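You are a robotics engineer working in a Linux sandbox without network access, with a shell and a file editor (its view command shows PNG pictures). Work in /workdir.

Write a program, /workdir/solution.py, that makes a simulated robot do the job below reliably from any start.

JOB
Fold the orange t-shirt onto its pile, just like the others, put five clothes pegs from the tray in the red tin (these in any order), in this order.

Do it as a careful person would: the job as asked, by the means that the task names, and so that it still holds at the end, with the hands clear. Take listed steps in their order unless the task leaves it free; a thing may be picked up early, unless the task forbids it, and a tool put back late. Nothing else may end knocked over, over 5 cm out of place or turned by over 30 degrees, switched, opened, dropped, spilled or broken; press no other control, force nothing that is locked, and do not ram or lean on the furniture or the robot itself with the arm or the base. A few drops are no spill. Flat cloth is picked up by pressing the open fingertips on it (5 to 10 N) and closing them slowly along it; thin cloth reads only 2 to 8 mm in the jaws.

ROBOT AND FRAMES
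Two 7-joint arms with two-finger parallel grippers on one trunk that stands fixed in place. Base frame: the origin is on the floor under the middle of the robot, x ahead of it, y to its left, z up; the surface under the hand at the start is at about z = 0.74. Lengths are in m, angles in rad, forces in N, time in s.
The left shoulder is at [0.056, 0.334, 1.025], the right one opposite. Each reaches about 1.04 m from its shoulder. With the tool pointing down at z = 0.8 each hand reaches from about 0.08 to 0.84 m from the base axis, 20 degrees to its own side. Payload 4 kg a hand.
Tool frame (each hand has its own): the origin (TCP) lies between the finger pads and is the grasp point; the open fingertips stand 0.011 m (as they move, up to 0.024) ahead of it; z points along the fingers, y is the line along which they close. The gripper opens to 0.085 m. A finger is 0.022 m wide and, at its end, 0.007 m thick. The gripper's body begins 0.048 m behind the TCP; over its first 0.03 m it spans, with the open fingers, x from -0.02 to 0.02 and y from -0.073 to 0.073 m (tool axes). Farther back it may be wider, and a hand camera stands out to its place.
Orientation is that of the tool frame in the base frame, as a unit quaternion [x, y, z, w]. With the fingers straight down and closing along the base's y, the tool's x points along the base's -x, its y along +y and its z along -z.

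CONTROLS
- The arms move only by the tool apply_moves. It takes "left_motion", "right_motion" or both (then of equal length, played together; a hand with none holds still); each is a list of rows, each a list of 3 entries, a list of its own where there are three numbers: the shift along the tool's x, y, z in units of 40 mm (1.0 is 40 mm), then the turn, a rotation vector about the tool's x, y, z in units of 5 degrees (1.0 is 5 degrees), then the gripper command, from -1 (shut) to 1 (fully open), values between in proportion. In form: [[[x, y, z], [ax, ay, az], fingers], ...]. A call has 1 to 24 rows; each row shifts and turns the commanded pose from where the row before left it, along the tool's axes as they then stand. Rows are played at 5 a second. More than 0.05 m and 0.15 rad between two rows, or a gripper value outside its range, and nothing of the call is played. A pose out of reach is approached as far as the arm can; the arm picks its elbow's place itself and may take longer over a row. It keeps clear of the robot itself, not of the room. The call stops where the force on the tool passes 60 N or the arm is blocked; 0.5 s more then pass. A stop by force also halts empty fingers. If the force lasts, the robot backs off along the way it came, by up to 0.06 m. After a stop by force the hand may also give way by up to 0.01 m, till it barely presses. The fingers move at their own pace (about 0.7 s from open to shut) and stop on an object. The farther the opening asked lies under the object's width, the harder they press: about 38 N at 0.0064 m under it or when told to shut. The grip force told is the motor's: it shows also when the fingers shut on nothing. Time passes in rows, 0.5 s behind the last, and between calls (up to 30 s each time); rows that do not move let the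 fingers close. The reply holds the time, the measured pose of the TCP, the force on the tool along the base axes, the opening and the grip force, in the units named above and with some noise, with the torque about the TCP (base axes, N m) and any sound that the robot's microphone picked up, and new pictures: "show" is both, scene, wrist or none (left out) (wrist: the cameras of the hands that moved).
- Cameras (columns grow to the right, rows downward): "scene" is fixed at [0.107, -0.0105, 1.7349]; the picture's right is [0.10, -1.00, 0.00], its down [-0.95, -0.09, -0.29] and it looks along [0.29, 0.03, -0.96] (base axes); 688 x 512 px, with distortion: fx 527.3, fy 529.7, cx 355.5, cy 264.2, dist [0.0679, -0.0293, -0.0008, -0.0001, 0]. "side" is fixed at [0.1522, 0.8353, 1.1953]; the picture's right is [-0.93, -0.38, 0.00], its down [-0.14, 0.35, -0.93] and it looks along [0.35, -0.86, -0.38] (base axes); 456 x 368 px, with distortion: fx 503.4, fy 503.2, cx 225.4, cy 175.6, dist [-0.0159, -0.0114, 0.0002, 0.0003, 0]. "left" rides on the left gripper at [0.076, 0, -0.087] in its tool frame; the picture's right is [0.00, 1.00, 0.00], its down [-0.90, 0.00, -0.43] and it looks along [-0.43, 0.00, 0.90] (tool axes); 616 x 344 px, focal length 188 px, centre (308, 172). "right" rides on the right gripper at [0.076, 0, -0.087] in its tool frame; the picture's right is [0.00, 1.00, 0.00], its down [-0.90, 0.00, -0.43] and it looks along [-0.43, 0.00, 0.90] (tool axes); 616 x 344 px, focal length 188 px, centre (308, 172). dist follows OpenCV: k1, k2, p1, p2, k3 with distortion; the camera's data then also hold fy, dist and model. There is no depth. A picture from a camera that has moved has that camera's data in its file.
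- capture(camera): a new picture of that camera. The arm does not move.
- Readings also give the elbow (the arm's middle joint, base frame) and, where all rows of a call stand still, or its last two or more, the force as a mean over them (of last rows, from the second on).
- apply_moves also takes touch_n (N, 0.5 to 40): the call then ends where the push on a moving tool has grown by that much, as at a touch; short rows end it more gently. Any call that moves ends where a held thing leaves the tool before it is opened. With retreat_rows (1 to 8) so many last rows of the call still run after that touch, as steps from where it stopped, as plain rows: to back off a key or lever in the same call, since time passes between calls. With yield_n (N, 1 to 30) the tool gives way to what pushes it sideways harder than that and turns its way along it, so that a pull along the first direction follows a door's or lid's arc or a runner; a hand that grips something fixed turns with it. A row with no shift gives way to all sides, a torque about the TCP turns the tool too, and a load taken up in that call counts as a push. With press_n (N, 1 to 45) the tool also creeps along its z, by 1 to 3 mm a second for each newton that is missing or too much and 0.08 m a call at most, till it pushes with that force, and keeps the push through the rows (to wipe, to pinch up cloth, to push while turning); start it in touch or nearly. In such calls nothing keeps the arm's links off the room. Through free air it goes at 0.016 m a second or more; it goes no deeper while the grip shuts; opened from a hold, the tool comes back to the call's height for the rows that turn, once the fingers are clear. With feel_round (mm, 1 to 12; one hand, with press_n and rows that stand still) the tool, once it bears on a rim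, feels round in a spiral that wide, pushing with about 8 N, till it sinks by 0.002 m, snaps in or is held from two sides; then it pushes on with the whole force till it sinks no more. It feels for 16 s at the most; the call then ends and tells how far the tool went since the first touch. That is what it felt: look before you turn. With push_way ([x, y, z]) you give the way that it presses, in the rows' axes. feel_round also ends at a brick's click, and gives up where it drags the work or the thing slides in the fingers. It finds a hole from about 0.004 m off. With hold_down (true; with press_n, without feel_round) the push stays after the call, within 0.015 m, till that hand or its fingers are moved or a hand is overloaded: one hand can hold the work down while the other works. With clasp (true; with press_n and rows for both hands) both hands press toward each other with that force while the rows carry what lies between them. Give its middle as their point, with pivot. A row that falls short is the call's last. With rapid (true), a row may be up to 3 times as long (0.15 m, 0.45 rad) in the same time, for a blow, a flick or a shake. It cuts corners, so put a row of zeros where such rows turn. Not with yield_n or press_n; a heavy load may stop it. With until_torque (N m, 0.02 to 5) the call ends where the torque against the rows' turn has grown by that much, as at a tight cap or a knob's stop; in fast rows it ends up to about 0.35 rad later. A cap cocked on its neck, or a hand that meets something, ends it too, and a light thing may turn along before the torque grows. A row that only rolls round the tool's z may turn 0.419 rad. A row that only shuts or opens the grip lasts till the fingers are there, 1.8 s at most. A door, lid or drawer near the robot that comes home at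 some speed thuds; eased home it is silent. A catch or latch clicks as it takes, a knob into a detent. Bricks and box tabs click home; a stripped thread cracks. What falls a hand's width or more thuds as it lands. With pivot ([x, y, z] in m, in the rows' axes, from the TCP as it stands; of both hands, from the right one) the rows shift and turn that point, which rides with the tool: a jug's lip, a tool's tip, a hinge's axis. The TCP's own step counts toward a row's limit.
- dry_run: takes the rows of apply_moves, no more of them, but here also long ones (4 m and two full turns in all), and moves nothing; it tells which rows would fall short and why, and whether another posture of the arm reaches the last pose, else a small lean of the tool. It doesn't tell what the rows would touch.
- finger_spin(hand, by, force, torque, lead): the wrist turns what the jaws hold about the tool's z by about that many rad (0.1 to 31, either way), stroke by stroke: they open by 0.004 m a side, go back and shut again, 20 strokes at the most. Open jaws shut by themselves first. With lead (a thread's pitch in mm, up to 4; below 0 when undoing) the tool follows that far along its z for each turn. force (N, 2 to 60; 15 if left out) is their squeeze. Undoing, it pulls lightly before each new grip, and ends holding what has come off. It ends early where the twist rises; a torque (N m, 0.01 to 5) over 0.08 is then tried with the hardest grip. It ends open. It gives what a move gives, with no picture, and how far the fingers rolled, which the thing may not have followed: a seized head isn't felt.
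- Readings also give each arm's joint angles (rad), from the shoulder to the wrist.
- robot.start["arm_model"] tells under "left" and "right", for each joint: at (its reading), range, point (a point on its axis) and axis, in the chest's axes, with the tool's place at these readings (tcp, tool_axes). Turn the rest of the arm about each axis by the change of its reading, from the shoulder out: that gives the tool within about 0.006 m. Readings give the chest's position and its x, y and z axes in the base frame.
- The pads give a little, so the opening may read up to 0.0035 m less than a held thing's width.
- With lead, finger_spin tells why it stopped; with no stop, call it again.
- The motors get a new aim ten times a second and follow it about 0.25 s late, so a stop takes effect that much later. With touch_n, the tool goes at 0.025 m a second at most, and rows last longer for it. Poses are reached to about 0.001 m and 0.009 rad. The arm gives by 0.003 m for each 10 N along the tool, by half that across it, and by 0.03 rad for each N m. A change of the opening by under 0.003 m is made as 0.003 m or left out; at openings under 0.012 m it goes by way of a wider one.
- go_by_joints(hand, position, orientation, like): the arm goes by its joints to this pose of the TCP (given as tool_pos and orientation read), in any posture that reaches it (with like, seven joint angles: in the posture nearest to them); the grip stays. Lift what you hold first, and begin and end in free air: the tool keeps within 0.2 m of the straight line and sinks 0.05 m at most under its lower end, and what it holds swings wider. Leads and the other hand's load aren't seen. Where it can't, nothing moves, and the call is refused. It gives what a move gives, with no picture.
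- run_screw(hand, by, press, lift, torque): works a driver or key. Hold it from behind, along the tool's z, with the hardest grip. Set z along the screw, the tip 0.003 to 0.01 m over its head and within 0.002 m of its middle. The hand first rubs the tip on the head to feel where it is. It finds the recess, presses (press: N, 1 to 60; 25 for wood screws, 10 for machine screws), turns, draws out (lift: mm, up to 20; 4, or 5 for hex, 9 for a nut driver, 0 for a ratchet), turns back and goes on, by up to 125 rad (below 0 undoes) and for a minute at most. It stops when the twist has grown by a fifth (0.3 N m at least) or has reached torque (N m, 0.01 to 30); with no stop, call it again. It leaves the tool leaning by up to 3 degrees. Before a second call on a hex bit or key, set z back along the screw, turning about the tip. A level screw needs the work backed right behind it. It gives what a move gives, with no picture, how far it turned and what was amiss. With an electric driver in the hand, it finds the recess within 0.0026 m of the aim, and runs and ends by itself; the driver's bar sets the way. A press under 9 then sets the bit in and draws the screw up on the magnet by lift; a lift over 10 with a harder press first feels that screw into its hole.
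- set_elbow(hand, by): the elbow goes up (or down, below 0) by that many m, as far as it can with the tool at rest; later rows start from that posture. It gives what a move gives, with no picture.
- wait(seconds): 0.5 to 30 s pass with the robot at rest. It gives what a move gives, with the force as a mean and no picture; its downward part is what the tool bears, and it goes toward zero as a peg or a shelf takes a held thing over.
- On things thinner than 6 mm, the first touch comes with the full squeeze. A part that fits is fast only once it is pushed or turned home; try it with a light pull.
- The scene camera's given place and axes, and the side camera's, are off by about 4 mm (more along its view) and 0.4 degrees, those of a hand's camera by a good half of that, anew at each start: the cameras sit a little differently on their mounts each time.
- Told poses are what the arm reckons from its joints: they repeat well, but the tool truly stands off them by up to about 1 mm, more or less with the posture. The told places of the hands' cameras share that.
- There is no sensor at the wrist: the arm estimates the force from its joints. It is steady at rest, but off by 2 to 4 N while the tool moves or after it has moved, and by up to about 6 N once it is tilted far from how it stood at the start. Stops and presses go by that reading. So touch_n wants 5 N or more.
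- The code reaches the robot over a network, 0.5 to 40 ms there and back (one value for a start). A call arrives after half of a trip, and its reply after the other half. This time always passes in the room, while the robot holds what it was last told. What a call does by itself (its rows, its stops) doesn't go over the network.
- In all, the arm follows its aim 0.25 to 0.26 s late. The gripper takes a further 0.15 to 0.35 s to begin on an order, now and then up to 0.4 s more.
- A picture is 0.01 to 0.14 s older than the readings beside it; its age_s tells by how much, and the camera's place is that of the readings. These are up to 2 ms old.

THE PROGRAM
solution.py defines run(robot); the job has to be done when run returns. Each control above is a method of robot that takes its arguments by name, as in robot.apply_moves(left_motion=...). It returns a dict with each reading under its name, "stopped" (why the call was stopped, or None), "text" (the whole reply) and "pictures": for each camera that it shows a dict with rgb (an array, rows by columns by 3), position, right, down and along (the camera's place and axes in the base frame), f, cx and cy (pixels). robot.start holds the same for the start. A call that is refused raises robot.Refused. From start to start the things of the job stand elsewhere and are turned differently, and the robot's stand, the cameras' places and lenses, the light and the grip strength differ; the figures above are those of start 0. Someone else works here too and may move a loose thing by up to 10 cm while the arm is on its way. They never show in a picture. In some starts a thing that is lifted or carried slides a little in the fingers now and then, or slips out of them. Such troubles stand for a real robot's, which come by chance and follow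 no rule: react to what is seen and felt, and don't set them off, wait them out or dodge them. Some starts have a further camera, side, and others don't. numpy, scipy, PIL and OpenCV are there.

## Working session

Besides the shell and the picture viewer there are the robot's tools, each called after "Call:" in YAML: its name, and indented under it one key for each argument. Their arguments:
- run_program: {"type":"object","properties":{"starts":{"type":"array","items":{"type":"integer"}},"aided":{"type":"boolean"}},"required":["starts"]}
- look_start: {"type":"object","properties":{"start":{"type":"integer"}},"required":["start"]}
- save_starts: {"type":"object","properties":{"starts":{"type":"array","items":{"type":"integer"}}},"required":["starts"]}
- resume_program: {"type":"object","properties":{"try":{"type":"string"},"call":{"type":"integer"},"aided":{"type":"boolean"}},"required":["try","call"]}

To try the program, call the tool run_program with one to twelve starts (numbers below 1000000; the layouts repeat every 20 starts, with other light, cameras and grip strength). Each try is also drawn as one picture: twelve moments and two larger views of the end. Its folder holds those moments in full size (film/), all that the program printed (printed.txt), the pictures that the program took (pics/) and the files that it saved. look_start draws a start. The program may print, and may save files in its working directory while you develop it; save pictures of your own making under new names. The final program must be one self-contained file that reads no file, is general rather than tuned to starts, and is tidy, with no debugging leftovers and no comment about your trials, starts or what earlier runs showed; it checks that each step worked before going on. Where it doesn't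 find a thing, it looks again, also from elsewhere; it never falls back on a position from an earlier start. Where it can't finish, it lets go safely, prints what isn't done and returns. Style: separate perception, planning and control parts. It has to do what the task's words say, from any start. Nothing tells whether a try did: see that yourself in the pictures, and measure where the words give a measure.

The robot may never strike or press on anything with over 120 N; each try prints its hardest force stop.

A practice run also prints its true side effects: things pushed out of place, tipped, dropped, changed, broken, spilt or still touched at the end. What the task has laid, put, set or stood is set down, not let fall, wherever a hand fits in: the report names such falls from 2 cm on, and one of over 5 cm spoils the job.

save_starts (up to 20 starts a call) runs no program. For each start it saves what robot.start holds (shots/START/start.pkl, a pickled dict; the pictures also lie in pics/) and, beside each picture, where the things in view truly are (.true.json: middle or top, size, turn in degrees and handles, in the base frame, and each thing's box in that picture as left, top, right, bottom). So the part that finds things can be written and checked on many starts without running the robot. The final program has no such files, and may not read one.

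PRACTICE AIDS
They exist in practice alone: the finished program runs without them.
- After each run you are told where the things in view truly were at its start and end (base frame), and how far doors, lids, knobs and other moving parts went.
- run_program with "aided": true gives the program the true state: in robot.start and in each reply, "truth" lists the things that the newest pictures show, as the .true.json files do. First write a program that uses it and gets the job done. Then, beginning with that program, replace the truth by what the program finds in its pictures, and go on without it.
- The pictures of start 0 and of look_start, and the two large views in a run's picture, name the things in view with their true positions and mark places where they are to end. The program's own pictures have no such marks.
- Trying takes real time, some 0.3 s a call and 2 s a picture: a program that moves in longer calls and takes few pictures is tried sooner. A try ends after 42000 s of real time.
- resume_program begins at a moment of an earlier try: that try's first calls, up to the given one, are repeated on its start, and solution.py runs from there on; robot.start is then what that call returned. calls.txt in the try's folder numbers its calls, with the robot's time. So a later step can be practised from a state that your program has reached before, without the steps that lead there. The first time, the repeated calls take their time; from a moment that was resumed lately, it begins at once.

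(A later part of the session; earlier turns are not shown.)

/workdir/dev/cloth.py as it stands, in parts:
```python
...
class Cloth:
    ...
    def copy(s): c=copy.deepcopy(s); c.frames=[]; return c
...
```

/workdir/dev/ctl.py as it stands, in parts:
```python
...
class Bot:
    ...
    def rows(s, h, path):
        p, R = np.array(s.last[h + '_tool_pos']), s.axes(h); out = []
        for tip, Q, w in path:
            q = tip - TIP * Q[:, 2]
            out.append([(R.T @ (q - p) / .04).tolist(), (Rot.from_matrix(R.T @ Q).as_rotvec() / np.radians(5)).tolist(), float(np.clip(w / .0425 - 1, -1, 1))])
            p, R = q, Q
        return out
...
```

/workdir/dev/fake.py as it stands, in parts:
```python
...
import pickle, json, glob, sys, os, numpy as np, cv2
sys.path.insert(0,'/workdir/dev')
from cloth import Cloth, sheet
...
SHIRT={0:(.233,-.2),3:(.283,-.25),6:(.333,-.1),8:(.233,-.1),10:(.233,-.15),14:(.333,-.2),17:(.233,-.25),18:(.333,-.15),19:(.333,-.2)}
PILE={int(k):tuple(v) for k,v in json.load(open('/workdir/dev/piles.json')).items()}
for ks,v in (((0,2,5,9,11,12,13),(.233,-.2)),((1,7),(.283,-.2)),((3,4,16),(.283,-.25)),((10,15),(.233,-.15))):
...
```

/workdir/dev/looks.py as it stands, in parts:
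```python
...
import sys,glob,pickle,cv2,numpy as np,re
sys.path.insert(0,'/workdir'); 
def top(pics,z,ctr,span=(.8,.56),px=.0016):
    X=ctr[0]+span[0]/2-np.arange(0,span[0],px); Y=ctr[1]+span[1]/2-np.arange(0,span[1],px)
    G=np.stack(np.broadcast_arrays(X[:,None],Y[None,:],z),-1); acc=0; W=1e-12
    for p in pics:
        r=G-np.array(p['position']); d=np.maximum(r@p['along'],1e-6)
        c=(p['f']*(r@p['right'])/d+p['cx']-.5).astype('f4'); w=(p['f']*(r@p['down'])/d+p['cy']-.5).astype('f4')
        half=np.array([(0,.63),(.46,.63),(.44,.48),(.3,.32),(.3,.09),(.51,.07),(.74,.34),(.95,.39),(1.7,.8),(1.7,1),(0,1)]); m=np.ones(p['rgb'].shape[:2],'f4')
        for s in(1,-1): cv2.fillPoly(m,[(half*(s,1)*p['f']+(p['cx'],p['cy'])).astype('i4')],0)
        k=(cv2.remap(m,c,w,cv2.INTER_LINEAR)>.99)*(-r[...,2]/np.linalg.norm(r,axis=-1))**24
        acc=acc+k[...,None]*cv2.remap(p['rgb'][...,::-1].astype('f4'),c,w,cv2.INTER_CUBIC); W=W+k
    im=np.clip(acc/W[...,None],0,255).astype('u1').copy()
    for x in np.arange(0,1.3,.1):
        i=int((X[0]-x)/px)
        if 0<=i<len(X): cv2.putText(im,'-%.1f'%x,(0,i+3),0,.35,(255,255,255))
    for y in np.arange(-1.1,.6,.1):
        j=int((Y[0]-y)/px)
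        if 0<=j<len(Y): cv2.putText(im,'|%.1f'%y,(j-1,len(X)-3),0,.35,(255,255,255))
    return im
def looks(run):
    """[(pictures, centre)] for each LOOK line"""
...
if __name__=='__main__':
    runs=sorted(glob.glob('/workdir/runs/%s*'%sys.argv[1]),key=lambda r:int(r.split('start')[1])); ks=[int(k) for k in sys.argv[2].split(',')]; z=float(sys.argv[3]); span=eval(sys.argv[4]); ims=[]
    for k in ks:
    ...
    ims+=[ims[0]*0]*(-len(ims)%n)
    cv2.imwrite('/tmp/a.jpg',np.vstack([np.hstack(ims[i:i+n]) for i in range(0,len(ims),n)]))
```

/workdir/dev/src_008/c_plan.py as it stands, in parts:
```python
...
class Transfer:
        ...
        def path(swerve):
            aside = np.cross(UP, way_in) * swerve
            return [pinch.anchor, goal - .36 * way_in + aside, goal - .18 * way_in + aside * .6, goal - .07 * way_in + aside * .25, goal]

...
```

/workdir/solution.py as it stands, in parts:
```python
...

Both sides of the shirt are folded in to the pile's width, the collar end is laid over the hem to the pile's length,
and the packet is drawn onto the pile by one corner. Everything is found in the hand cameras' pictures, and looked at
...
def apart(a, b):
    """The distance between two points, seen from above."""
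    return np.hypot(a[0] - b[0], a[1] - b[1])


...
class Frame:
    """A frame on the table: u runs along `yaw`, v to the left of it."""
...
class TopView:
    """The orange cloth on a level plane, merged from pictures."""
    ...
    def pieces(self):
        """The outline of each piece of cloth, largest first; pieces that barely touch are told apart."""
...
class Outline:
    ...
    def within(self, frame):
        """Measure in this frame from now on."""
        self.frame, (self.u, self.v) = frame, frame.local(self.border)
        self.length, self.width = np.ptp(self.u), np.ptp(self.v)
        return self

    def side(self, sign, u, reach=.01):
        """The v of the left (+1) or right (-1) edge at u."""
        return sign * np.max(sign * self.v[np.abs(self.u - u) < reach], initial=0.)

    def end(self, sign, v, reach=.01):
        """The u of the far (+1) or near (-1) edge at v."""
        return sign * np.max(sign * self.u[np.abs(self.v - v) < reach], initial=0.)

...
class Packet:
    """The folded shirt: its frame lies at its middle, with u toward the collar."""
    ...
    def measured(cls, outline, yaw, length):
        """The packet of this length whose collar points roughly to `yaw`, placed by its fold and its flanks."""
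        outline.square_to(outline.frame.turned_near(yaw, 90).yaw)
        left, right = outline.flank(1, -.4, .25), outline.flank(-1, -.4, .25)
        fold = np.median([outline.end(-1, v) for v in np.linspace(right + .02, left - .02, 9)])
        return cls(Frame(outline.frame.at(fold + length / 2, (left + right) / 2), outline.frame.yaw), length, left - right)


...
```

Call:
run_program:
  starts: [121,122,124,128,129,130,131,133,137,138]

```text
start 121: the program ran to its end; ended at 367 s after 201 calls; force stops 0; side effects: none; picture: runs/021_start121/film.png
truly, at the start (base frame, m): orange t-shirt middle [0.65, -0.2, 0.742], its own corners (two of the hem, then the upper outer ends) [[0.283, -0.449, 0.742], [0.283, 0.049, 0.742], [0.832, 0.162, 0.741], [0.832, -0.562, 0.741]], the middle of its top edge [0.963, -0.2, 0.742], 100% lying open; clothes peg middle [0.505, 0.19, 0.752], turned -84.0 degrees; peg tin top [0.358, 0.191, 0.744], turned -63.0 degrees; clothes peg middle [0.625, 0.197, 0.752], turned -82.0 degrees; clothes peg middle [0.665, 0.199, 0.752], turned -90.0 degrees; clothes peg middle [0.585, 0.195, 0.752], turned -85.0 degrees; clothes peg middle [0.545, 0.192, 0.752], turned -91.0 degrees; tray middle [0.585, 0.195, 0.748], turned -87.0 degrees; red tin middle [0.358, 0.191, 0.762], turned -63.0 degrees
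truly, at the end (base frame, m): orange t-shirt middle [0.439, -0.619, 0.791], its own corners (two of the hem, then the upper outer ends) [[0.544, -0.548, 0.794], [0.541, -0.705, 0.789], [0.5, -0.568, 0.791], [0.442, -0.573, 0.785]], the middle of its top edge [0.629, -0.649, 0.781], 31% lying open; clothes peg middle [0.329, 0.17, 0.752], turned -62.0 degrees; peg tin top [0.358, 0.191, 0.744], turned -63.0 degrees; clothes peg middle [0.388, 0.201, 0.752], turned -64.0 degrees; clothes peg middle [0.359, 0.186, 0.752], turned -64.0 degrees; clothes peg middle [0.374, 0.179, 0.768], turned 27.0 degrees; clothes peg middle [0.356, 0.21, 0.768], turned 26.0 degrees; folded orange t-shirt middle [0.461, -0.624, 0.769], turned -90.0 degrees; tray middle [0.584, 0.195, 0.748], turned -87.0 degrees; red tin middle [0.358, 0.191, 0.762], turned -63.0 degrees; folded orange t-shirt middle [0.455, -0.63, 0.75], turned -93.0 degrees

start 122: the program ran to its end; ended at 331 s after 188 calls; force stops 0; side effects: none; picture: runs/021_start122/film.png
truly, at the start (base frame, m): orange t-shirt middle [0.6, -0.2, 0.742], its own corners (two of the hem, then the upper outer ends) [[0.233, -0.449, 0.742], [0.233, 0.049, 0.742], [0.782, 0.162, 0.741], [0.782, -0.562, 0.741]], the middle of its top edge [0.913, -0.2, 0.742], 100% lying open; clothes peg middle [0.482, 0.202, 0.752], turned -87.0 degrees; peg tin top [0.357, 0.234, 0.744], turned -78.0 degrees; clothes peg middle [0.602, 0.202, 0.752], turned -85.0 degrees; clothes peg middle [0.642, 0.202, 0.752], turned -93.0 degrees; clothes peg middle [0.522, 0.202, 0.752], turned -94.0 degrees; clothes peg middle [0.562, 0.202, 0.752], turned -88.0 degrees; red tin middle [0.357, 0.234, 0.762], turned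 -78.0 degrees; tray middle [0.562, 0.202, 0.748], turned -90.0 degrees
truly, at the end (base frame, m): orange t-shirt middle [0.453, -0.697, 0.792], its own corners (two of the hem, then the upper outer ends) [[0.568, -0.642, 0.796], [0.559, -0.782, 0.794], [0.503, -0.661, 0.81], [0.45, -0.643, 0.795]], the middle of its top edge [0.643, -0.707, 0.781], 28% lying open; clothes peg middle [0.335, 0.224, 0.752], turned -77.0 degrees; peg tin top [0.361, 0.235, 0.744], turned -78.0 degrees; clothes peg middle [0.401, 0.235, 0.752], turned -79.0 degrees; clothes peg middle [0.368, 0.232, 0.752], turned -77.0 degrees; clothes peg middle [0.37, 0.222, 0.768], turned 12.0 degrees; clothes peg middle [0.363, 0.258, 0.768], turned 13.0 degrees; red tin middle [0.361, 0.235, 0.762], turned -78.0 degrees; tray middle [0.564, 0.202, 0.748], turned -90.0 degrees; folded orange t-shirt middle [0.481, -0.701, 0.769], turned -87.0 degrees; folded orange t-shirt middle [0.475, -0.708, 0.75], turned -90.0 degrees

start 124: the program ran to its end; ended at 372 s after 204 calls; force stops 0; side effects: none; picture: runs/021_start124/film.png
truly, at the start (base frame, m): orange t-shirt middle [0.65, -0.25, 0.742], its own corners (two of the hem, then the upper outer ends) [[0.283, -0.499, 0.742], [0.283, -0.001, 0.742], [0.832, 0.112, 0.741], [0.832, -0.612, 0.741]], the middle of its top edge [0.963, -0.25, 0.742], 100% lying open; clothes peg middle [0.622, 0.123, 0.752], turned -105.0 degrees; peg tin top [0.336, 0.106, 0.744], turned -102.0 degrees; clothes peg middle [0.582, 0.131, 0.752], turned -97.0 degrees; clothes peg middle [0.465, 0.156, 0.752], turned -99.0 degrees; clothes peg middle [0.543, 0.14, 0.752], turned -100.0 degrees; clothes peg middle [0.504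, 0.148, 0.752], turned -106.0 degrees; tray middle [0.543, 0.14, 0.748], turned -102.0 degrees; red tin middle [0.336, 0.106, 0.762], turned -102.0 degrees
truly, at the end (base frame, m): orange t-shirt middle [0.484, -0.743, 0.792], its own corners (two of the hem, then the upper outer ends) [[0.595, -0.682, 0.797], [0.588, -0.778, 0.788], [0.531, -0.718, 0.791], [0.459, -0.695, 0.792]], the middle of its top edge [0.679, -0.745, 0.781], 30% lying open; clothes peg middle [0.304, 0.108, 0.752], turned -102.0 degrees; peg tin top [0.337, 0.106, 0.744], turned -102.0 degrees; clothes peg middle [0.37, 0.096, 0.752], turned -101.0 degrees; clothes peg middle [0.337, 0.098, 0.752], turned -102.0 degrees; clothes peg middle [0.339, 0.088, 0.768], turned -12.0 degrees; clothes peg middle [0.347, 0.123, 0.768], turned -12.0 degrees; folded orange t-shirt middle [0.51, -0.745, 0.769], turned -87.0 degrees; folded orange t-shirt middle [0.505, -0.751, 0.75], turned -90.0 degrees; tray middle [0.544, 0.139, 0.748], turned -102.0 degrees; red tin middle [0.337, 0.106, 0.762], turned -102.0 degrees

start 128: the program ran to its end; ended at 329 s after 189 calls; force stops 0; side effects: none; picture: runs/021_start128/film.png
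truly, at the start (base frame, m): orange t-shirt middle [0.6, -0.1, 0.742], its own corners (two of the hem, then the upper outer ends) [[0.233, -0.349, 0.742], [0.233, 0.149, 0.742], [0.782, 0.262, 0.741], [0.782, -0.462, 0.741]], the middle of its top edge [0.913, -0.1, 0.742], 100% lying open; clothes peg middle [0.609, 0.31, 0.752], turned -82.0 degrees; peg tin top [0.291, 0.273, 0.744], turned -106.0 degrees; clothes peg middle [0.492, 0.288, 0.752], turned -83.0 degrees; clothes peg middle [0.57, 0.303, 0.752], turned -74.0 degrees; clothes peg middle [0.452, 0.28, 0.752], turned -76.0 degrees; clothes peg middle [0.531, 0.295, 0.752], turned -77.0 degrees; tray middle [0.531, 0.295, 0.748], turned -79.0 degrees; red tin middle [0.291, 0.273, 0.762], turned -106.0 degrees
truly, at the end (base frame, m): orange t-shirt middle [0.425, -0.535, 0.793], its own corners (two of the hem, then the upper outer ends) [[0.533, -0.462, 0.796], [0.541, -0.608, 0.793], [0.448, -0.537, 0.789], [0.433, -0.468, 0.789]], the middle of its top edge [0.615, -0.558, 0.781], 29% lying open; clothes peg middle [0.26, 0.281, 0.752], turned -108.0 degrees; peg tin top [0.293, 0.273, 0.744], turned -106.0 degrees; clothes peg middle [0.325, 0.259, 0.752], turned -108.0 degrees; clothes peg middle [0.289, 0.269, 0.752], turned -108.0 degrees; clothes peg middle [0.295, 0.251, 0.768], turned -18.0 degrees; clothes peg middle [0.305, 0.284, 0.768], turned -18.0 degrees; tray middle [0.528, 0.295, 0.748], turned -79.0 degrees; folded orange t-shirt middle [0.445, -0.544, 0.769], turned -87.0 degrees; red tin middle [0.293, 0.273, 0.762], turned -106.0 degrees; folded orange t-shirt middle [0.44, -0.549, 0.75], turned -90.0 degrees

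start 129: the program ran to its end; ended at 339 s after 194 calls; force stops 0; side effects: none; picture: runs/021_start129/film.png
truly, at the start (base frame, m): orange t-shirt middle [0.6, -0.2, 0.742], its own corners (two of the hem, then the upper outer ends) [[0.233, -0.449, 0.742], [0.233, 0.049, 0.742], [0.782, 0.162, 0.741], [0.782, -0.562, 0.741]], the middle of its top edge [0.913, -0.2, 0.742], 100% lying open; clothes peg middle [0.452, 0.162, 0.752], turned -103.0 degrees; peg tin top [0.292, 0.192, 0.744], turned -96.0 degrees; clothes peg middle [0.571, 0.145, 0.752], turned -102.0 degrees; clothes peg middle [0.492, 0.156, 0.752], turned -97.0 degrees; clothes peg middle [0.412, 0.168, 0.752], turned -96.0 degrees; clothes peg middle [0.531, 0.151, 0.752], turned -94.0 degrees; tray middle [0.492, 0.156, 0.748], turned -99.0 degrees; red tin middle [0.292, 0.192, 0.762], turned -96.0 degrees
truly, at the end (base frame, m): orange t-shirt middle [0.446, -0.672, 0.791], its own corners (two of the hem, then the upper outer ends) [[0.554, -0.558, 0.794], [0.547, -0.77, 0.792], [0.509, -0.623, 0.794], [0.465, -0.637, 0.785]], the middle of its top edge [0.635, -0.706, 0.781], 31% lying open; clothes peg middle [0.258, 0.185, 0.752], turned -95.0 degrees; peg tin top [0.292, 0.192, 0.744], turned -96.0 degrees; clothes peg middle [0.325, 0.178, 0.752], turned -96.0 degrees; clothes peg middle [0.291, 0.181, 0.752], turned -96.0 degrees; clothes peg middle [0.298, 0.172, 0.768], turned -6.0 degrees; clothes peg middle [0.304, 0.208, 0.768], turned -6.0 degrees; folded orange t-shirt middle [0.464, -0.683, 0.769], turned -91.0 degrees; tray middle [0.492, 0.156, 0.748], turned -99.0 degrees; folded orange t-shirt middle [0.462, -0.687, 0.75],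 turned -93.0 degrees; red tin middle [0.292, 0.192, 0.762], turned -96.0 degrees

start 130: the program ran to its end; ended at 350 s after 193 calls; force stops 0; side effects: none; picture: runs/021_start130/film.png
truly, at the start (base frame, m): orange t-shirt middle [0.6, -0.15, 0.742], its own corners (two of the hem, then the upper outer ends) [[0.233, -0.399, 0.742], [0.233, 0.099, 0.742], [0.782, 0.212, 0.741], [0.782, -0.512, 0.741]], the middle of its top edge [0.913, -0.15, 0.742], 100% lying open; clothes peg middle [0.443, 0.231, 0.752], turned -91.0 degrees; peg tin top [0.306, 0.19, 0.744], turned -97.0 degrees; clothes peg middle [0.562, 0.223, 0.752], turned -89.0 degrees; clothes peg middle [0.602, 0.22, 0.752], turned -97.0 degrees; clothes peg middle [0.483, 0.229, 0.752], turned -98.0 degrees; clothes peg middle [0.523, 0.226, 0.752], turned -92.0 degrees; tray middle [0.523, 0.226, 0.748], turned -94.0 degrees; red tin middle [0.306, 0.19, 0.762], turned -97.0 degrees
truly, at the end (base frame, m): orange t-shirt middle [0.393, -0.586, 0.791], its own corners (two of the hem, then the upper outer ends) [[0.504, -0.506, 0.792], [0.507, -0.659, 0.789], [0.435, -0.532, 0.789], [0.409, -0.58, 0.784]], the middle of its top edge [0.583, -0.602, 0.781], 30% lying open; clothes peg middle [0.273, 0.187, 0.752], turned -96.0 degrees; peg tin top [0.307, 0.19, 0.744], turned -97.0 degrees; clothes peg middle [0.34, 0.179, 0.752], turned -97.0 degrees; clothes peg middle [0.307, 0.181, 0.752], turned -96.0 degrees; clothes peg middle [0.313, 0.171, 0.768], turned -5.0 degrees; clothes peg middle [0.318, 0.205, 0.768], turned -10.0 degrees; tray middle [0.522, 0.226, 0.748], turned -94.0 degrees; folded orange t-shirt middle [0.412, -0.603, 0.769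], turned -89.0 degrees; folded orange t-shirt middle [0.407, -0.609, 0.75], turned -92.0 degrees; red tin middle [0.307, 0.19, 0.762], turned -97.0 degrees

start 131: the program ran to its end; ended at 352 s after 195 calls; force stops 0; side effects: none; picture: runs/021_start131/film.png
truly, at the start (base frame, m): orange t-shirt middle [0.6, -0.2, 0.742], its own corners (two of the hem, then the upper outer ends) [[0.233, -0.449, 0.742], [0.233, 0.049, 0.742], [0.782, 0.162, 0.741], [0.782, -0.562, 0.741]], the middle of its top edge [0.913, -0.2, 0.742], 100% lying open; clothes peg middle [0.538, 0.182, 0.752], turned -89.0 degrees; peg tin top [0.294, 0.151, 0.744], turned -74.0 degrees; clothes peg middle [0.578, 0.179, 0.752], turned -97.0 degrees; clothes peg middle [0.459, 0.187, 0.752], turned -98.0 degrees; clothes peg middle [0.498, 0.184, 0.752], turned -92.0 degrees; clothes peg middle [0.419, 0.19, 0.752], turned -91.0 degrees; tray middle [0.498, 0.184, 0.748], turned -94.0 degrees; red tin middle [0.294, 0.151, 0.762], turned -74.0 degrees
truly, at the end (base frame, m): orange t-shirt middle [0.402, -0.645, 0.792], its own corners (two of the hem, then the upper outer ends) [[0.52, -0.573, 0.794], [0.496, -0.742, 0.793], [0.412, -0.669, 0.789], [0.397, -0.59, 0.784]], the middle of its top edge [0.595, -0.662, 0.781], 31% lying open; clothes peg middle [0.269, 0.138, 0.752], turned -74.0 degrees; peg tin top [0.297, 0.152, 0.744], turned -75.0 degrees; clothes peg middle [0.332, 0.157, 0.752], turned -74.0 degrees; clothes peg middle [0.301, 0.146, 0.752], turned -74.0 degrees; clothes peg middle [0.307, 0.137, 0.768], turned 16.0 degrees; clothes peg middle [0.297, 0.173, 0.768], turned 16.0 degrees; tray middle [0.499, 0.184, 0.748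], turned -94.0 degrees; folded orange t-shirt middle [0.424, -0.666, 0.769], turned -95.0 degrees; folded orange t-shirt middle [0.418, -0.672, 0.75], turned -97.0 degrees; red tin middle [0.297, 0.152, 0.762], turned -75.0 degrees

start 133: the program ran to its end; ended at 346 s after 194 calls; force stops 0; side effects: none; picture: runs/021_start133/film.png
truly, at the start (base frame, m): orange t-shirt middle [0.6, -0.2, 0.742], its own corners (two of the hem, then the upper outer ends) [[0.233, -0.449, 0.742], [0.233, 0.049, 0.742], [0.782, 0.162, 0.741], [0.782, -0.562, 0.741]], the middle of its top edge [0.913, -0.2, 0.742], 100% lying open; clothes peg middle [0.508, 0.159, 0.752], turned -96.0 degrees; peg tin top [0.302, 0.129, 0.744], turned -93.0 degrees; clothes peg middle [0.429, 0.169, 0.752], turned -95.0 degrees; clothes peg middle [0.548, 0.153, 0.752], turned -93.0 degrees; clothes peg middle [0.588, 0.148, 0.752], turned -101.0 degrees; clothes peg middle [0.469, 0.164, 0.752], turned -102.0 degrees; tray middle [0.508, 0.159, 0.748], turned -98.0 degrees; red tin middle [0.302, 0.129, 0.762], turned -93.0 degrees
truly, at the end (base frame, m): orange t-shirt middle [0.424, -0.664, 0.791], its own corners (two of the hem, then the upper outer ends) [[0.527, -0.566, 0.799], [0.539, -0.713, 0.787], [0.478, -0.617, 0.787], [0.431, -0.593, 0.788]], the middle of its top edge [0.619, -0.657, 0.781], 30% lying open; clothes peg middle [0.268, 0.126, 0.752], turned -93.0 degrees; peg tin top [0.302, 0.129, 0.744], turned -93.0 degrees; clothes peg middle [0.335, 0.123, 0.752], turned -93.0 degrees; clothes peg middle [0.302, 0.125, 0.752], turned -93.0 degrees; clothes peg middle [0.307, 0.111, 0.768], turned -3.0 degrees; clothes peg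 middle [0.31, 0.148, 0.768], turned -4.0 degrees; folded orange t-shirt middle [0.446, -0.675, 0.769], turned -85.0 degrees; tray middle [0.507, 0.159, 0.748], turned -98.0 degrees; folded orange t-shirt middle [0.441, -0.681, 0.75], turned -88.0 degrees; red tin middle [0.302, 0.129, 0.762], turned -93.0 degrees

start 137: the program ran to its end; ended at 358 s after 189 calls; force stops 0; side effects: none; picture: runs/021_start137/film.png
truly, at the start (base frame, m): orange t-shirt middle [0.6, -0.25, 0.742], its own corners (two of the hem, then the upper outer ends) [[0.233, -0.499, 0.742], [0.233, -0.001, 0.742], [0.782, 0.112, 0.741], [0.782, -0.612, 0.741]], the middle of its top edge [0.913, -0.25, 0.742], 100% lying open; clothes peg middle [0.541, 0.12, 0.752], turned -100.0 degrees; peg tin top [0.292, 0.107, 0.744], turned -81.0 degrees; clothes peg middle [0.58, 0.11, 0.752], turned -108.0 degrees; clothes peg middle [0.425, 0.151, 0.752], turned -102.0 degrees; clothes peg middle [0.464, 0.141, 0.752], turned -109.0 degrees; clothes peg middle [0.503, 0.13, 0.752], turned -103.0 degrees; tray middle [0.503, 0.13, 0.748], turned -105.0 degrees; red tin middle [0.292, 0.107, 0.762], turned -81.0 degrees
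truly, at the end (base frame, m): orange t-shirt middle [0.473, -0.745, 0.792], its own corners (two of the hem, then the upper outer ends) [[0.573, -0.65, 0.79], [0.58, -0.798, 0.791], [0.501, -0.734, 0.79], [0.471, -0.698, 0.795]], the middle of its top edge [0.67, -0.734, 0.781], 30% lying open; clothes peg middle [0.258, 0.094, 0.752], turned -80.0 degrees; peg tin top [0.291, 0.107, 0.744], turned -81.0 degrees; clothes peg middle [0.324, 0.107, 0.752], turned -81.0 degrees; clothes peg middle [0.291, 0.102, 0.752], turned -82.0 degrees; clothes peg middle [0.301, 0.089, 0.768], turned 8.0 degrees; clothes peg middle [0.295, 0.125, 0.768], turned 8.0 degrees; folded orange t-shirt middle [0.503, -0.753, 0.769], turned -83.0 degrees; folded orange t-shirt middle [0.498, -0.76, 0.75], turned -85.0 degrees; tray middle [0.503, 0.131, 0.748], turned -105.0 degrees; red tin middle [0.291, 0.107, 0.762], turned -81.0 degrees

start 138: the program ran to its end; ended at 363 s after 211 calls; force stops 0; side effects: none; picture: runs/021_start138/film.png
truly, at the start (base frame, m): orange t-shirt middle [0.7, -0.15, 0.742], its own corners (two of the hem, then the upper outer ends) [[0.333, -0.399, 0.742], [0.333, 0.099, 0.742], [0.882, 0.212, 0.741], [0.882, -0.512, 0.741]], the middle of its top edge [1.013, -0.15, 0.742], 100% lying open; clothes peg middle [0.705, 0.257, 0.752], turned -85.0 degrees; peg tin top [0.424, 0.183, 0.744], turned -92.0 degrees; clothes peg middle [0.625, 0.257, 0.752], turned -94.0 degrees; clothes peg middle [0.665, 0.257, 0.752], turned -88.0 degrees; clothes peg middle [0.745, 0.257, 0.752], turned -93.0 degrees; clothes peg middle [0.585, 0.257, 0.752], turned -87.0 degrees; red tin middle [0.424, 0.183, 0.762], turned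 -92.0 degrees; tray middle [0.665, 0.257, 0.748], turned -90.0 degrees
truly, at the end (base frame, m): orange t-shirt middle [0.48, -0.58, 0.792], its own corners (two of the hem, then the upper outer ends) [[0.584, -0.484, 0.789], [0.602, -0.616, 0.788], [0.505, -0.557, 0.784], [0.463, -0.512, 0.796]], the middle of its top edge [0.673, -0.584, 0.781], 30% lying open; clothes peg middle [0.386, 0.18, 0.752], turned -92.0 degrees; peg tin top [0.422, 0.183, 0.744], turned -92.0 degrees; clothes peg middle [0.454, 0.174, 0.752], turned -92.0 degrees; clothes peg middle [0.421, 0.176, 0.752], turned -93.0 degrees; clothes peg middle [0.425, 0.163, 0.768], turned -4.0 degrees; clothes peg middle [0.429, 0.199, 0.768], turned -4.0 degrees; red tin middle [0.422, 0.183, 0.762], turned -92.0 degrees; folded orange t-shirt middle [0.507, -0.592, 0.769], turned -89.0 degrees; tray middle [0.664, 0.257, 0.748], turned -90.0 degrees; folded orange t-shirt middle [0.502, -0.598, 0.75], turned -92.0 degrees
```

```bash
cd /workdir; cat runs/021_*/printed.txt | head; cat runs/021_start121/pics/$(ls runs/021_start121/pics | grep right.json | tail -1); echo; cat > dev/final.py <<'E'
# final.py RUNPREFIX: last cloth look of hook-less runs in the pile's true frame, with edge measures
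import sys,glob,json,cv2,numpy as np; sys.path[:0]=['/workdir/dev','/workdir']
from looks import top
import solution as S
PILE=json.load(open('/workdir/dev/piles.json')); px=float(sys.argv[2]); ims=[]
def load(f):
    d=json.load(open(f)); p={k:np.array(d[k]) for k in('position','right','down','along')}
    p.update(f=d['f'],cx=d['cx'],cy=d['cy'],rgb=cv2.imread(f[:-4]+'png')[...,::-1].copy()); return p
for run in sorted(glob.glob('/workdir/runs/%s*'%sys.argv[1])):
    n=run.split('start')[1]; x,y,a=PILE[str(int(n)%20)]; F=[f for f in sorted(glob.glob(run+'/pics/*_right.json')) if 'true' not in f]
    last=[load(f) for f in F[-4:]]; pile=[load(f) for f in F[-12:-8]]; fr=S.Frame(np.array([x,y,0.]),a)
    o=[min(S.TopView(p,z).pieces(),key=lambda q:S.apart(q.frame.origin,(x,y))).within(fr) for p,z in((pile,.772),(last,.788))]
    d=lambda f:[round(1e3*(f(o[1],t)-f(o[0],t))) for t in T]
    T=(-.15,0,.11); L=d(lambda q,t:q.side(1,t)); R=d(lambda q,t:-q.side(-1,t)); T=(.11,0,-.11); N=d(lambda q,t:-q.end(-1,t)); Fa=d(lambda q,t:q.end(1,t))
    print(n,'pics',len(F),'outward mm: left',L,'right',R,'fold',N,'collar end',Fa,'size %.3f x %.3f vs pile %.3f x %.3f'%(o[1].length,o[1].width,o[0].length,o[0].width))
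    im=top(last,.79,(x,y),(.6,.6),px); c=im.shape[0]/2
    im=cv2.warpAffine(im,cv2.getRotationMatrix2D((c,c),-a,1),im.shape[:2]); h,w=int(.23/px),int(.19/px); im=im[int(c)-h:int(c)+h,int(c)-w:int(c)+w].copy()
    cv2.polylines(im,[np.c_[w-o[0].v/px,h-o[0].u/px].astype('i4')],True,(0,255,0),1)
    cv2.rectangle(im,(int(w-.168/px),int(h-.211/px)),(int(w+.168/px),int(h+.211/px)),(255,255,255),1)
    cv2.putText(im,n,(5,14),0,.5,(0,255,255)); ims.append(im)
n=5; ims+=[ims[0]*0]*(-len(ims)%n)
cv2.imwrite('/tmp/a.jpg',np.vstack([np.hstack(ims[i:i+n]) for i in range(0,len(ims),n)]))
E
python3 dev/final.py 021 .00105; cmp solution.py dev/solution_021.py && echo same
```

```text
{"position": [0.5264, -0.6271, 1.1751], "right": [0.0005, -1.0, -0.004], "down": [-0.9999, -0.0005, 0.0117], "along": [-0.0117, 0.0039, -0.9999], "f": 187.5, "cx": 308.0, "cy": 172.0, "age_s": 0.031}
121 pics 39 outward mm: left [12, 22, 14] right [10, 8, 6] fold [6, 4, 6] collar end [14, 12, 18] size 0.382 x 0.314 vs pile 0.360 x 0.286
122 pics 35 outward mm: left [8, 7, -8] right [-3, -2, -4] fold [4, 4, 14] collar end [15, 1, -4] size 0.386 x 0.288 vs pile 0.360 x 0.285
124 pics 39 outward mm: left [11, 8, 0] right [10, 7, 4] fold [4, 6, 12] collar end [12, 6, 8] size 0.386 x 0.302 vs pile 0.363 x 0.288
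128 pics 36 outward mm: left [13, 16, 6] right [0, -4, -2] fold [-2, -2, 6] collar end [14, 8, 10] size 0.383 x 0.299 vs pile 0.362 x 0.287
129 pics 35 outward mm: left [12, 20, 10] right [10, 0, 2] fold [6, 2, 6] collar end [8, 8, 16] size 0.375 x 0.303 vs pile 0.360 x 0.284
130 pics 36 outward mm: left [16, 22, 14] right [0, -2, -4] fold [8, -2, -2] collar end [12, 6, 2] size 0.375 x 0.301 vs pile 0.359 x 0.285
131 pics 36 outward mm: left [22, 29, 24] right [3, -3, -3] fold [13, 1, 2] collar end [26, 7, -2] size 0.378 x 0.310 vs pile 0.362 x 0.287
133 pics 36 outward mm: left [15, 19, 11] right [8, -1, -6] fold [11, 3, -3] collar end [12, 11, 10] size 0.383 x 0.304 vs pile 0.363 x 0.287
137 pics 35 outward mm: left [13, 17, 13] right [-3, -3, -5] fold [14, 10, 14] collar end [14, 5, 4] size 0.391 x 0.303 vs pile 0.366 x 0.292
138 pics 39 outward mm: left [16, 20, 14] right [6, -2, -4] fold [14, 8, 2] collar end [6, 2, 0] size 0.377 x 0.304 vs pile 0.362 x 0.287
same
```

View /tmp/a.jpg

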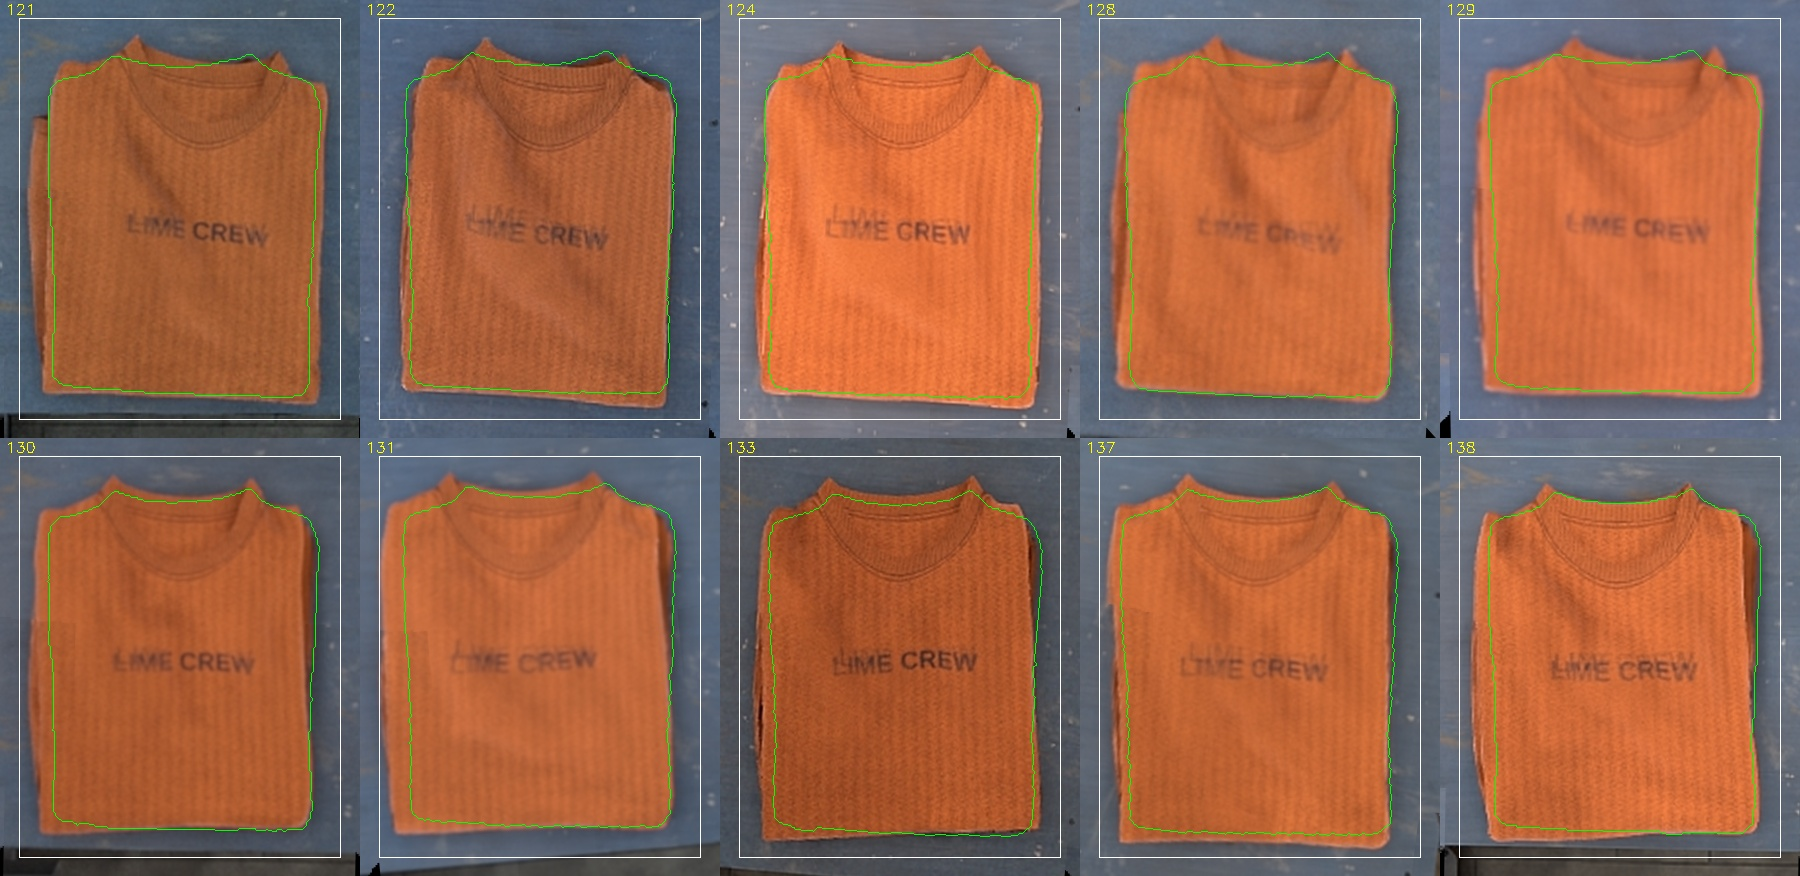

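```bash
cd /workdir; cat > /tmp/stg.py <<'E'
import sys,glob,json,cv2,numpy as np; sys.path[:0]=['/workdir/dev','/workdir']
from looks import top
import solution as S
px=.00115; rows=[[],[],[]]; PILE=json.load(open('/workdir/dev/piles.json'))
def load(f):
    d=json.load(open(f)); p={k:np.array(d[k]) for k in('position','right','down','along')}
    p.update(f=d['f'],cx=d['cx'],cy=d['cy'],rgb=cv2.imread(f[:-4]+'png')[...,::-1].copy()); return p
for n in (121,128,130,131,138):
    F=[f for f in sorted(glob.glob('/workdir/runs/021_start%d/pics/*_right.json'%n)) if 'true' not in f]
    for row,sl,yaw,z in((0,slice(-16,-12),180,.754),(1,slice(-8,-4),50,.754),(2,slice(-4,None),0,.788)):
        P=[load(f) for f in F[sl]]; c0=np.mean([p['position'] for p in P],0)
        o=min(S.TopView(P,z).pieces(),key=lambda q:S.apart(q.frame.origin,c0)); k=S.Packet.measured(o,yaw+PILE[str(n%20)][2]*(row>0),.365)
        im=top(P,z,k.frame.origin,(.6,.6),px); c=im.shape[0]/2
        im=cv2.warpAffine(im,cv2.getRotationMatrix2D((c,c),-k.frame.yaw,1),im.shape[:2]); h,w=int(.215/px),int(.18/px); im=im[int(c)-h:int(c)+h,int(c)-w:int(c)+w].copy()
        cv2.putText(im,'%d w=%.3f'%(n,k.width),(5,14),0,.5,(0,255,255)); rows[row].append(im)
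cv2.imwrite('/tmp/a.jpg',np.vstack([np.hstack(r) for r in rows]))
E
python3 /tmp/stg.py
```

```text
(no output)
```

View /tmp/a.jpg

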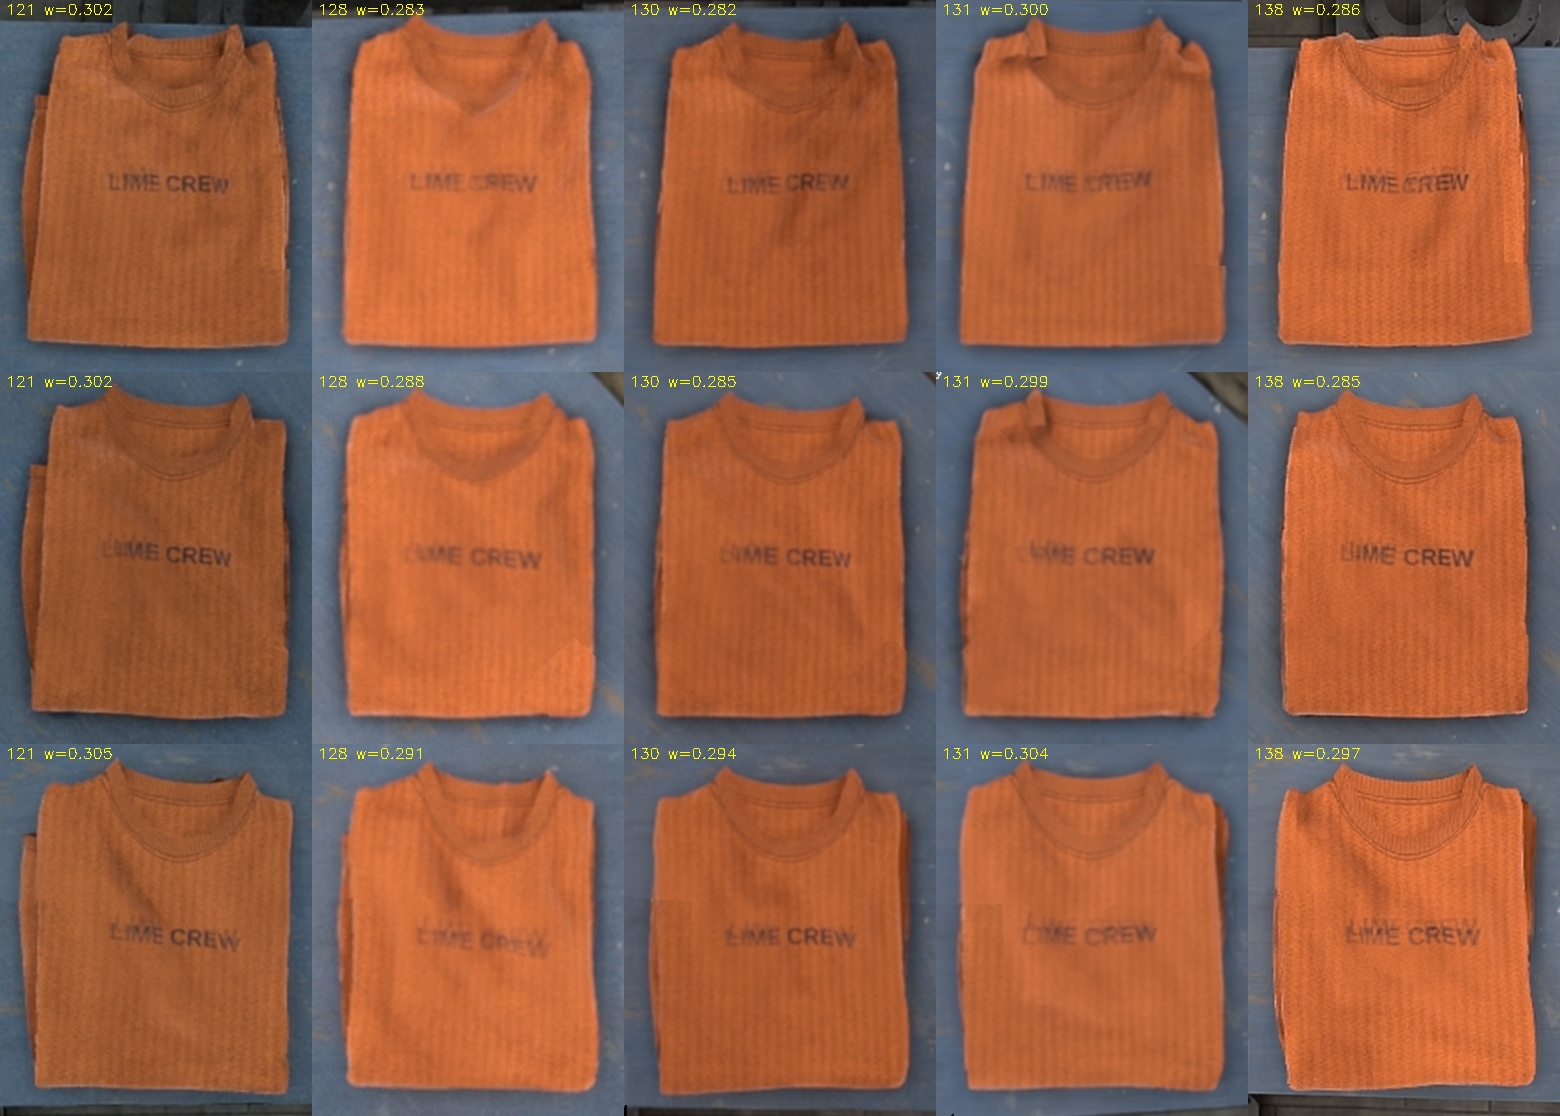

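```bash
cd /workdir; cat > /tmp/strips.py <<'E'
import sys,glob,json,cv2,pickle,numpy as np; sys.path[:0]=['/workdir/dev','/workdir']
from looks import top,looks
import solution as S
def load(f):
    d=json.load(open(f)); p={k:np.array(d[k]) for k in('position','right','down','along')}
    p.update(f=d['f'],cx=d['cx'],cy=d['cy'],rgb=cv2.imread(f[:-4]+'png')[...,::-1].copy()); return p
A=[];ims=[]
for run in sorted(glob.glob('/workdir/runs/019*')+glob.glob('/workdir/runs/02[01]*')):
    n=int(run.split('start')[1])
    if '021' in run:
        F=[f for f in sorted(glob.glob(run+'/pics/*_right.json')) if 'true' not in f]; k=len(F)-(20 if len(F)<39 else 24)
        G=[[load(f) for f in F[i:i+4]] for i in(k-12,k-8,k)]; PL=[load(f) for f in F[-12:-8]]
        G[0]=[load(f) for f in F[k-8:k-4]]; G[1]=[load(f) for f in F[k-4:k]]
    else:
        L=looks(run); G=[[pickle.load(open(f,'rb'))['right'] for f in L[i][0]] for i in(1,2,3)]; PL=[pickle.load(open(f,'rb'))['right'] for f in L[0][0]]
    sh=S.TopView(G[0],.7435).pieces()[0]; st=S.TopView(G[2],.747).pieces()[0].within(sh.frame)
    U=(-.3,-.2,-.1,0,.1,.2,.27); l=[round(1e3*st.side(1,u)) for u in U]; r=[round(-1e3*st.side(-1,u)) for u in U]; A.append(l+r)
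    print(n,'y %.2f'%sh.frame.origin[1],'L',l,'R',r,'w',[a+b for a,b in zip(l,r)])
    if n in(121,131,128,130,122): im=top(G[2],.747,sh.frame.origin,(.76,.36),.0011); cv2.putText(im,str(n),(35,14),0,.5,(0,255,255)); ims.append(im)
A=np.array(A); print('mean',A.mean(0).round()); print('sd',A.std(0).round()); cv2.imwrite('/tmp/a.jpg',np.hstack(ims))
E
python3 /tmp/strips.py
```

```text
80 y -0.20 L [120, 132, 136, 134, 130, 126, 124] R [130, 142, 152, 152, 148, 148, 146] w [250, 274, 288, 286, 278, 274, 270]
83 y -0.25 L [140, 151, 153, 153, 154, 150, 144] R [128, 131, 131, 127, 124, 126, 122] w [268, 282, 284, 280, 278, 276, 266]
84 y -0.25 L [133, 139, 139, 135, 135, 131, 129] R [125, 133, 137, 137, 133, 133, 133] w [258, 272, 276, 272, 268, 264, 262]
85 y -0.20 L [136, 140, 138, 137, 133, 131, 129] R [132, 140, 144, 141, 139, 139, 141] w [268, 280, 282, 278, 272, 270, 270]
86 y -0.10 L [139, 141, 141, 141, 135, 133, 129] R [131, 137, 143, 143, 141, 143, 143] w [270, 278, 284, 284, 276, 276, 272]
87 y -0.20 L [133, 140, 140, 142, 142, 142, 140] R [135, 142, 140, 136, 132, 132, 130] w [268, 282, 280, 278, 274, 274, 270]
88 y -0.10 L [135, 143, 149, 149, 150, 148, 146] R [125, 135, 137, 135, 132, 132, 128] w [260, 278, 286, 284, 282, 280, 274]
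92 y -0.20 L [129, 139, 140, 140, 138, 134, 130] R [129, 137, 138, 138, 132, 134, 132] w [258, 276, 278, 278, 270, 268, 262]
94 y -0.20 L [127, 134, 138, 134, 132, 128, 126] R [129, 142, 142, 140, 140, 142, 138] w [256, 276, 280, 274, 272, 270, 264]
96 y -0.25 L [130, 137, 137, 137, 132, 128, 128] R [124, 135, 135, 135, 130, 130, 130] w [254, 272, 272, 272, 262, 258, 258]
98 y -0.15 L [135, 143, 143, 140, 134, 130, 130] R [133, 137, 139, 140, 140, 138, 134] w [268, 280, 282, 280, 274, 268, 264]
99 y -0.20 L [146, 148, 148, 146, 144, 142, 136] R [116, 132, 132, 132, 128, 128, 128] w [262, 280, 280, 278, 272, 270, 264]
106 y -0.09 L [137, 149, 149, 145, 146, 142, 140] R [117, 125, 129, 125, 126, 126, 124] w [254, 274, 278, 270, 272, 268, 264]
107 y -0.20 L [129, 135, 133, 132, 128, 124, 122] R [129, 139, 141, 136, 132, 134, 132] w [258, 274, 274, 268, 260, 258, 254]
108 y -0.10 L [132, 140, 140, 141, 137, 131, 127] R [130, 148, 148, 147, 143, 145, 141] w [262, 288, 288, 288, 280, 276, 268]
115 y -0.15 L [133, 141, 138, 138, 133, 129, 127] R [123, 133, 134, 134, 133, 133, 133] w [256, 274, 272, 272, 266, 262, 260]
121 y -0.20 L [140, 141, 141, 137, 132, 126, 122] R [154, 156, 151, 145, 140, 142, 138] w [294, 297, 292, 282, 272, 268, 260]
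122 y -0.20 L [134, 147, 151, 145, 143, 141, 137] R [116, 125, 127, 127, 127, 127, 125] w [250, 272, 278, 272, 270, 268, 262]
124 y -0.25 L [137, 149, 151, 151, 146, 146, 144] R [119, 129, 133, 136, 132, 130, 128] w [256, 278, 284, 287, 278, 276, 272]
128 y -0.10 L [105, 111, 131, 137, 139, 145, 141] R [133, 143, 145, 145, 143, 143, 143] w [238, 254, 276, 282, 282, 288, 284]
129 y -0.20 L [103, 111, 121, 124, 124, 124, 124] R [143, 155, 156, 152, 148, 148, 148] w [246, 266, 277, 276, 272, 272, 272]
130 y -0.15 L [130, 136, 138, 138, 132, 128, 124] R [128, 142, 144, 142, 140, 138, 136] w [258, 278, 282, 280, 272, 266, 260]
131 y -0.20 L [134, 146, 149, 149, 147, 143, 137] R [134, 144, 143, 141, 137, 137, 135] w [268, 290, 292, 290, 284, 280, 272]
133 y -0.21 L [145, 145, 139, 138, 134, 128, 126] R [139, 151, 153, 150, 146, 148, 146] w [284, 296, 292, 288, 280, 276, 272]
137 y -0.25 L [141, 145, 144, 141, 141, 138, 135] R [127, 139, 140, 139, 139, 138, 137] w [268, 284, 284, 280, 280, 276, 272]
138 y -0.15 L [143, 145, 140, 140, 136, 130, 126] R [131, 141, 140, 140, 138, 136, 132] w [274, 286, 280, 280, 274, 266, 258]
mean [133. 140. 141. 140. 138. 135. 132. 129. 139. 141. 139. 136. 137. 135.]
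sd [10. 10.  7.  6.  7.  8.  7.  8.  8.  7.  7.  7.  7.  7.]
```

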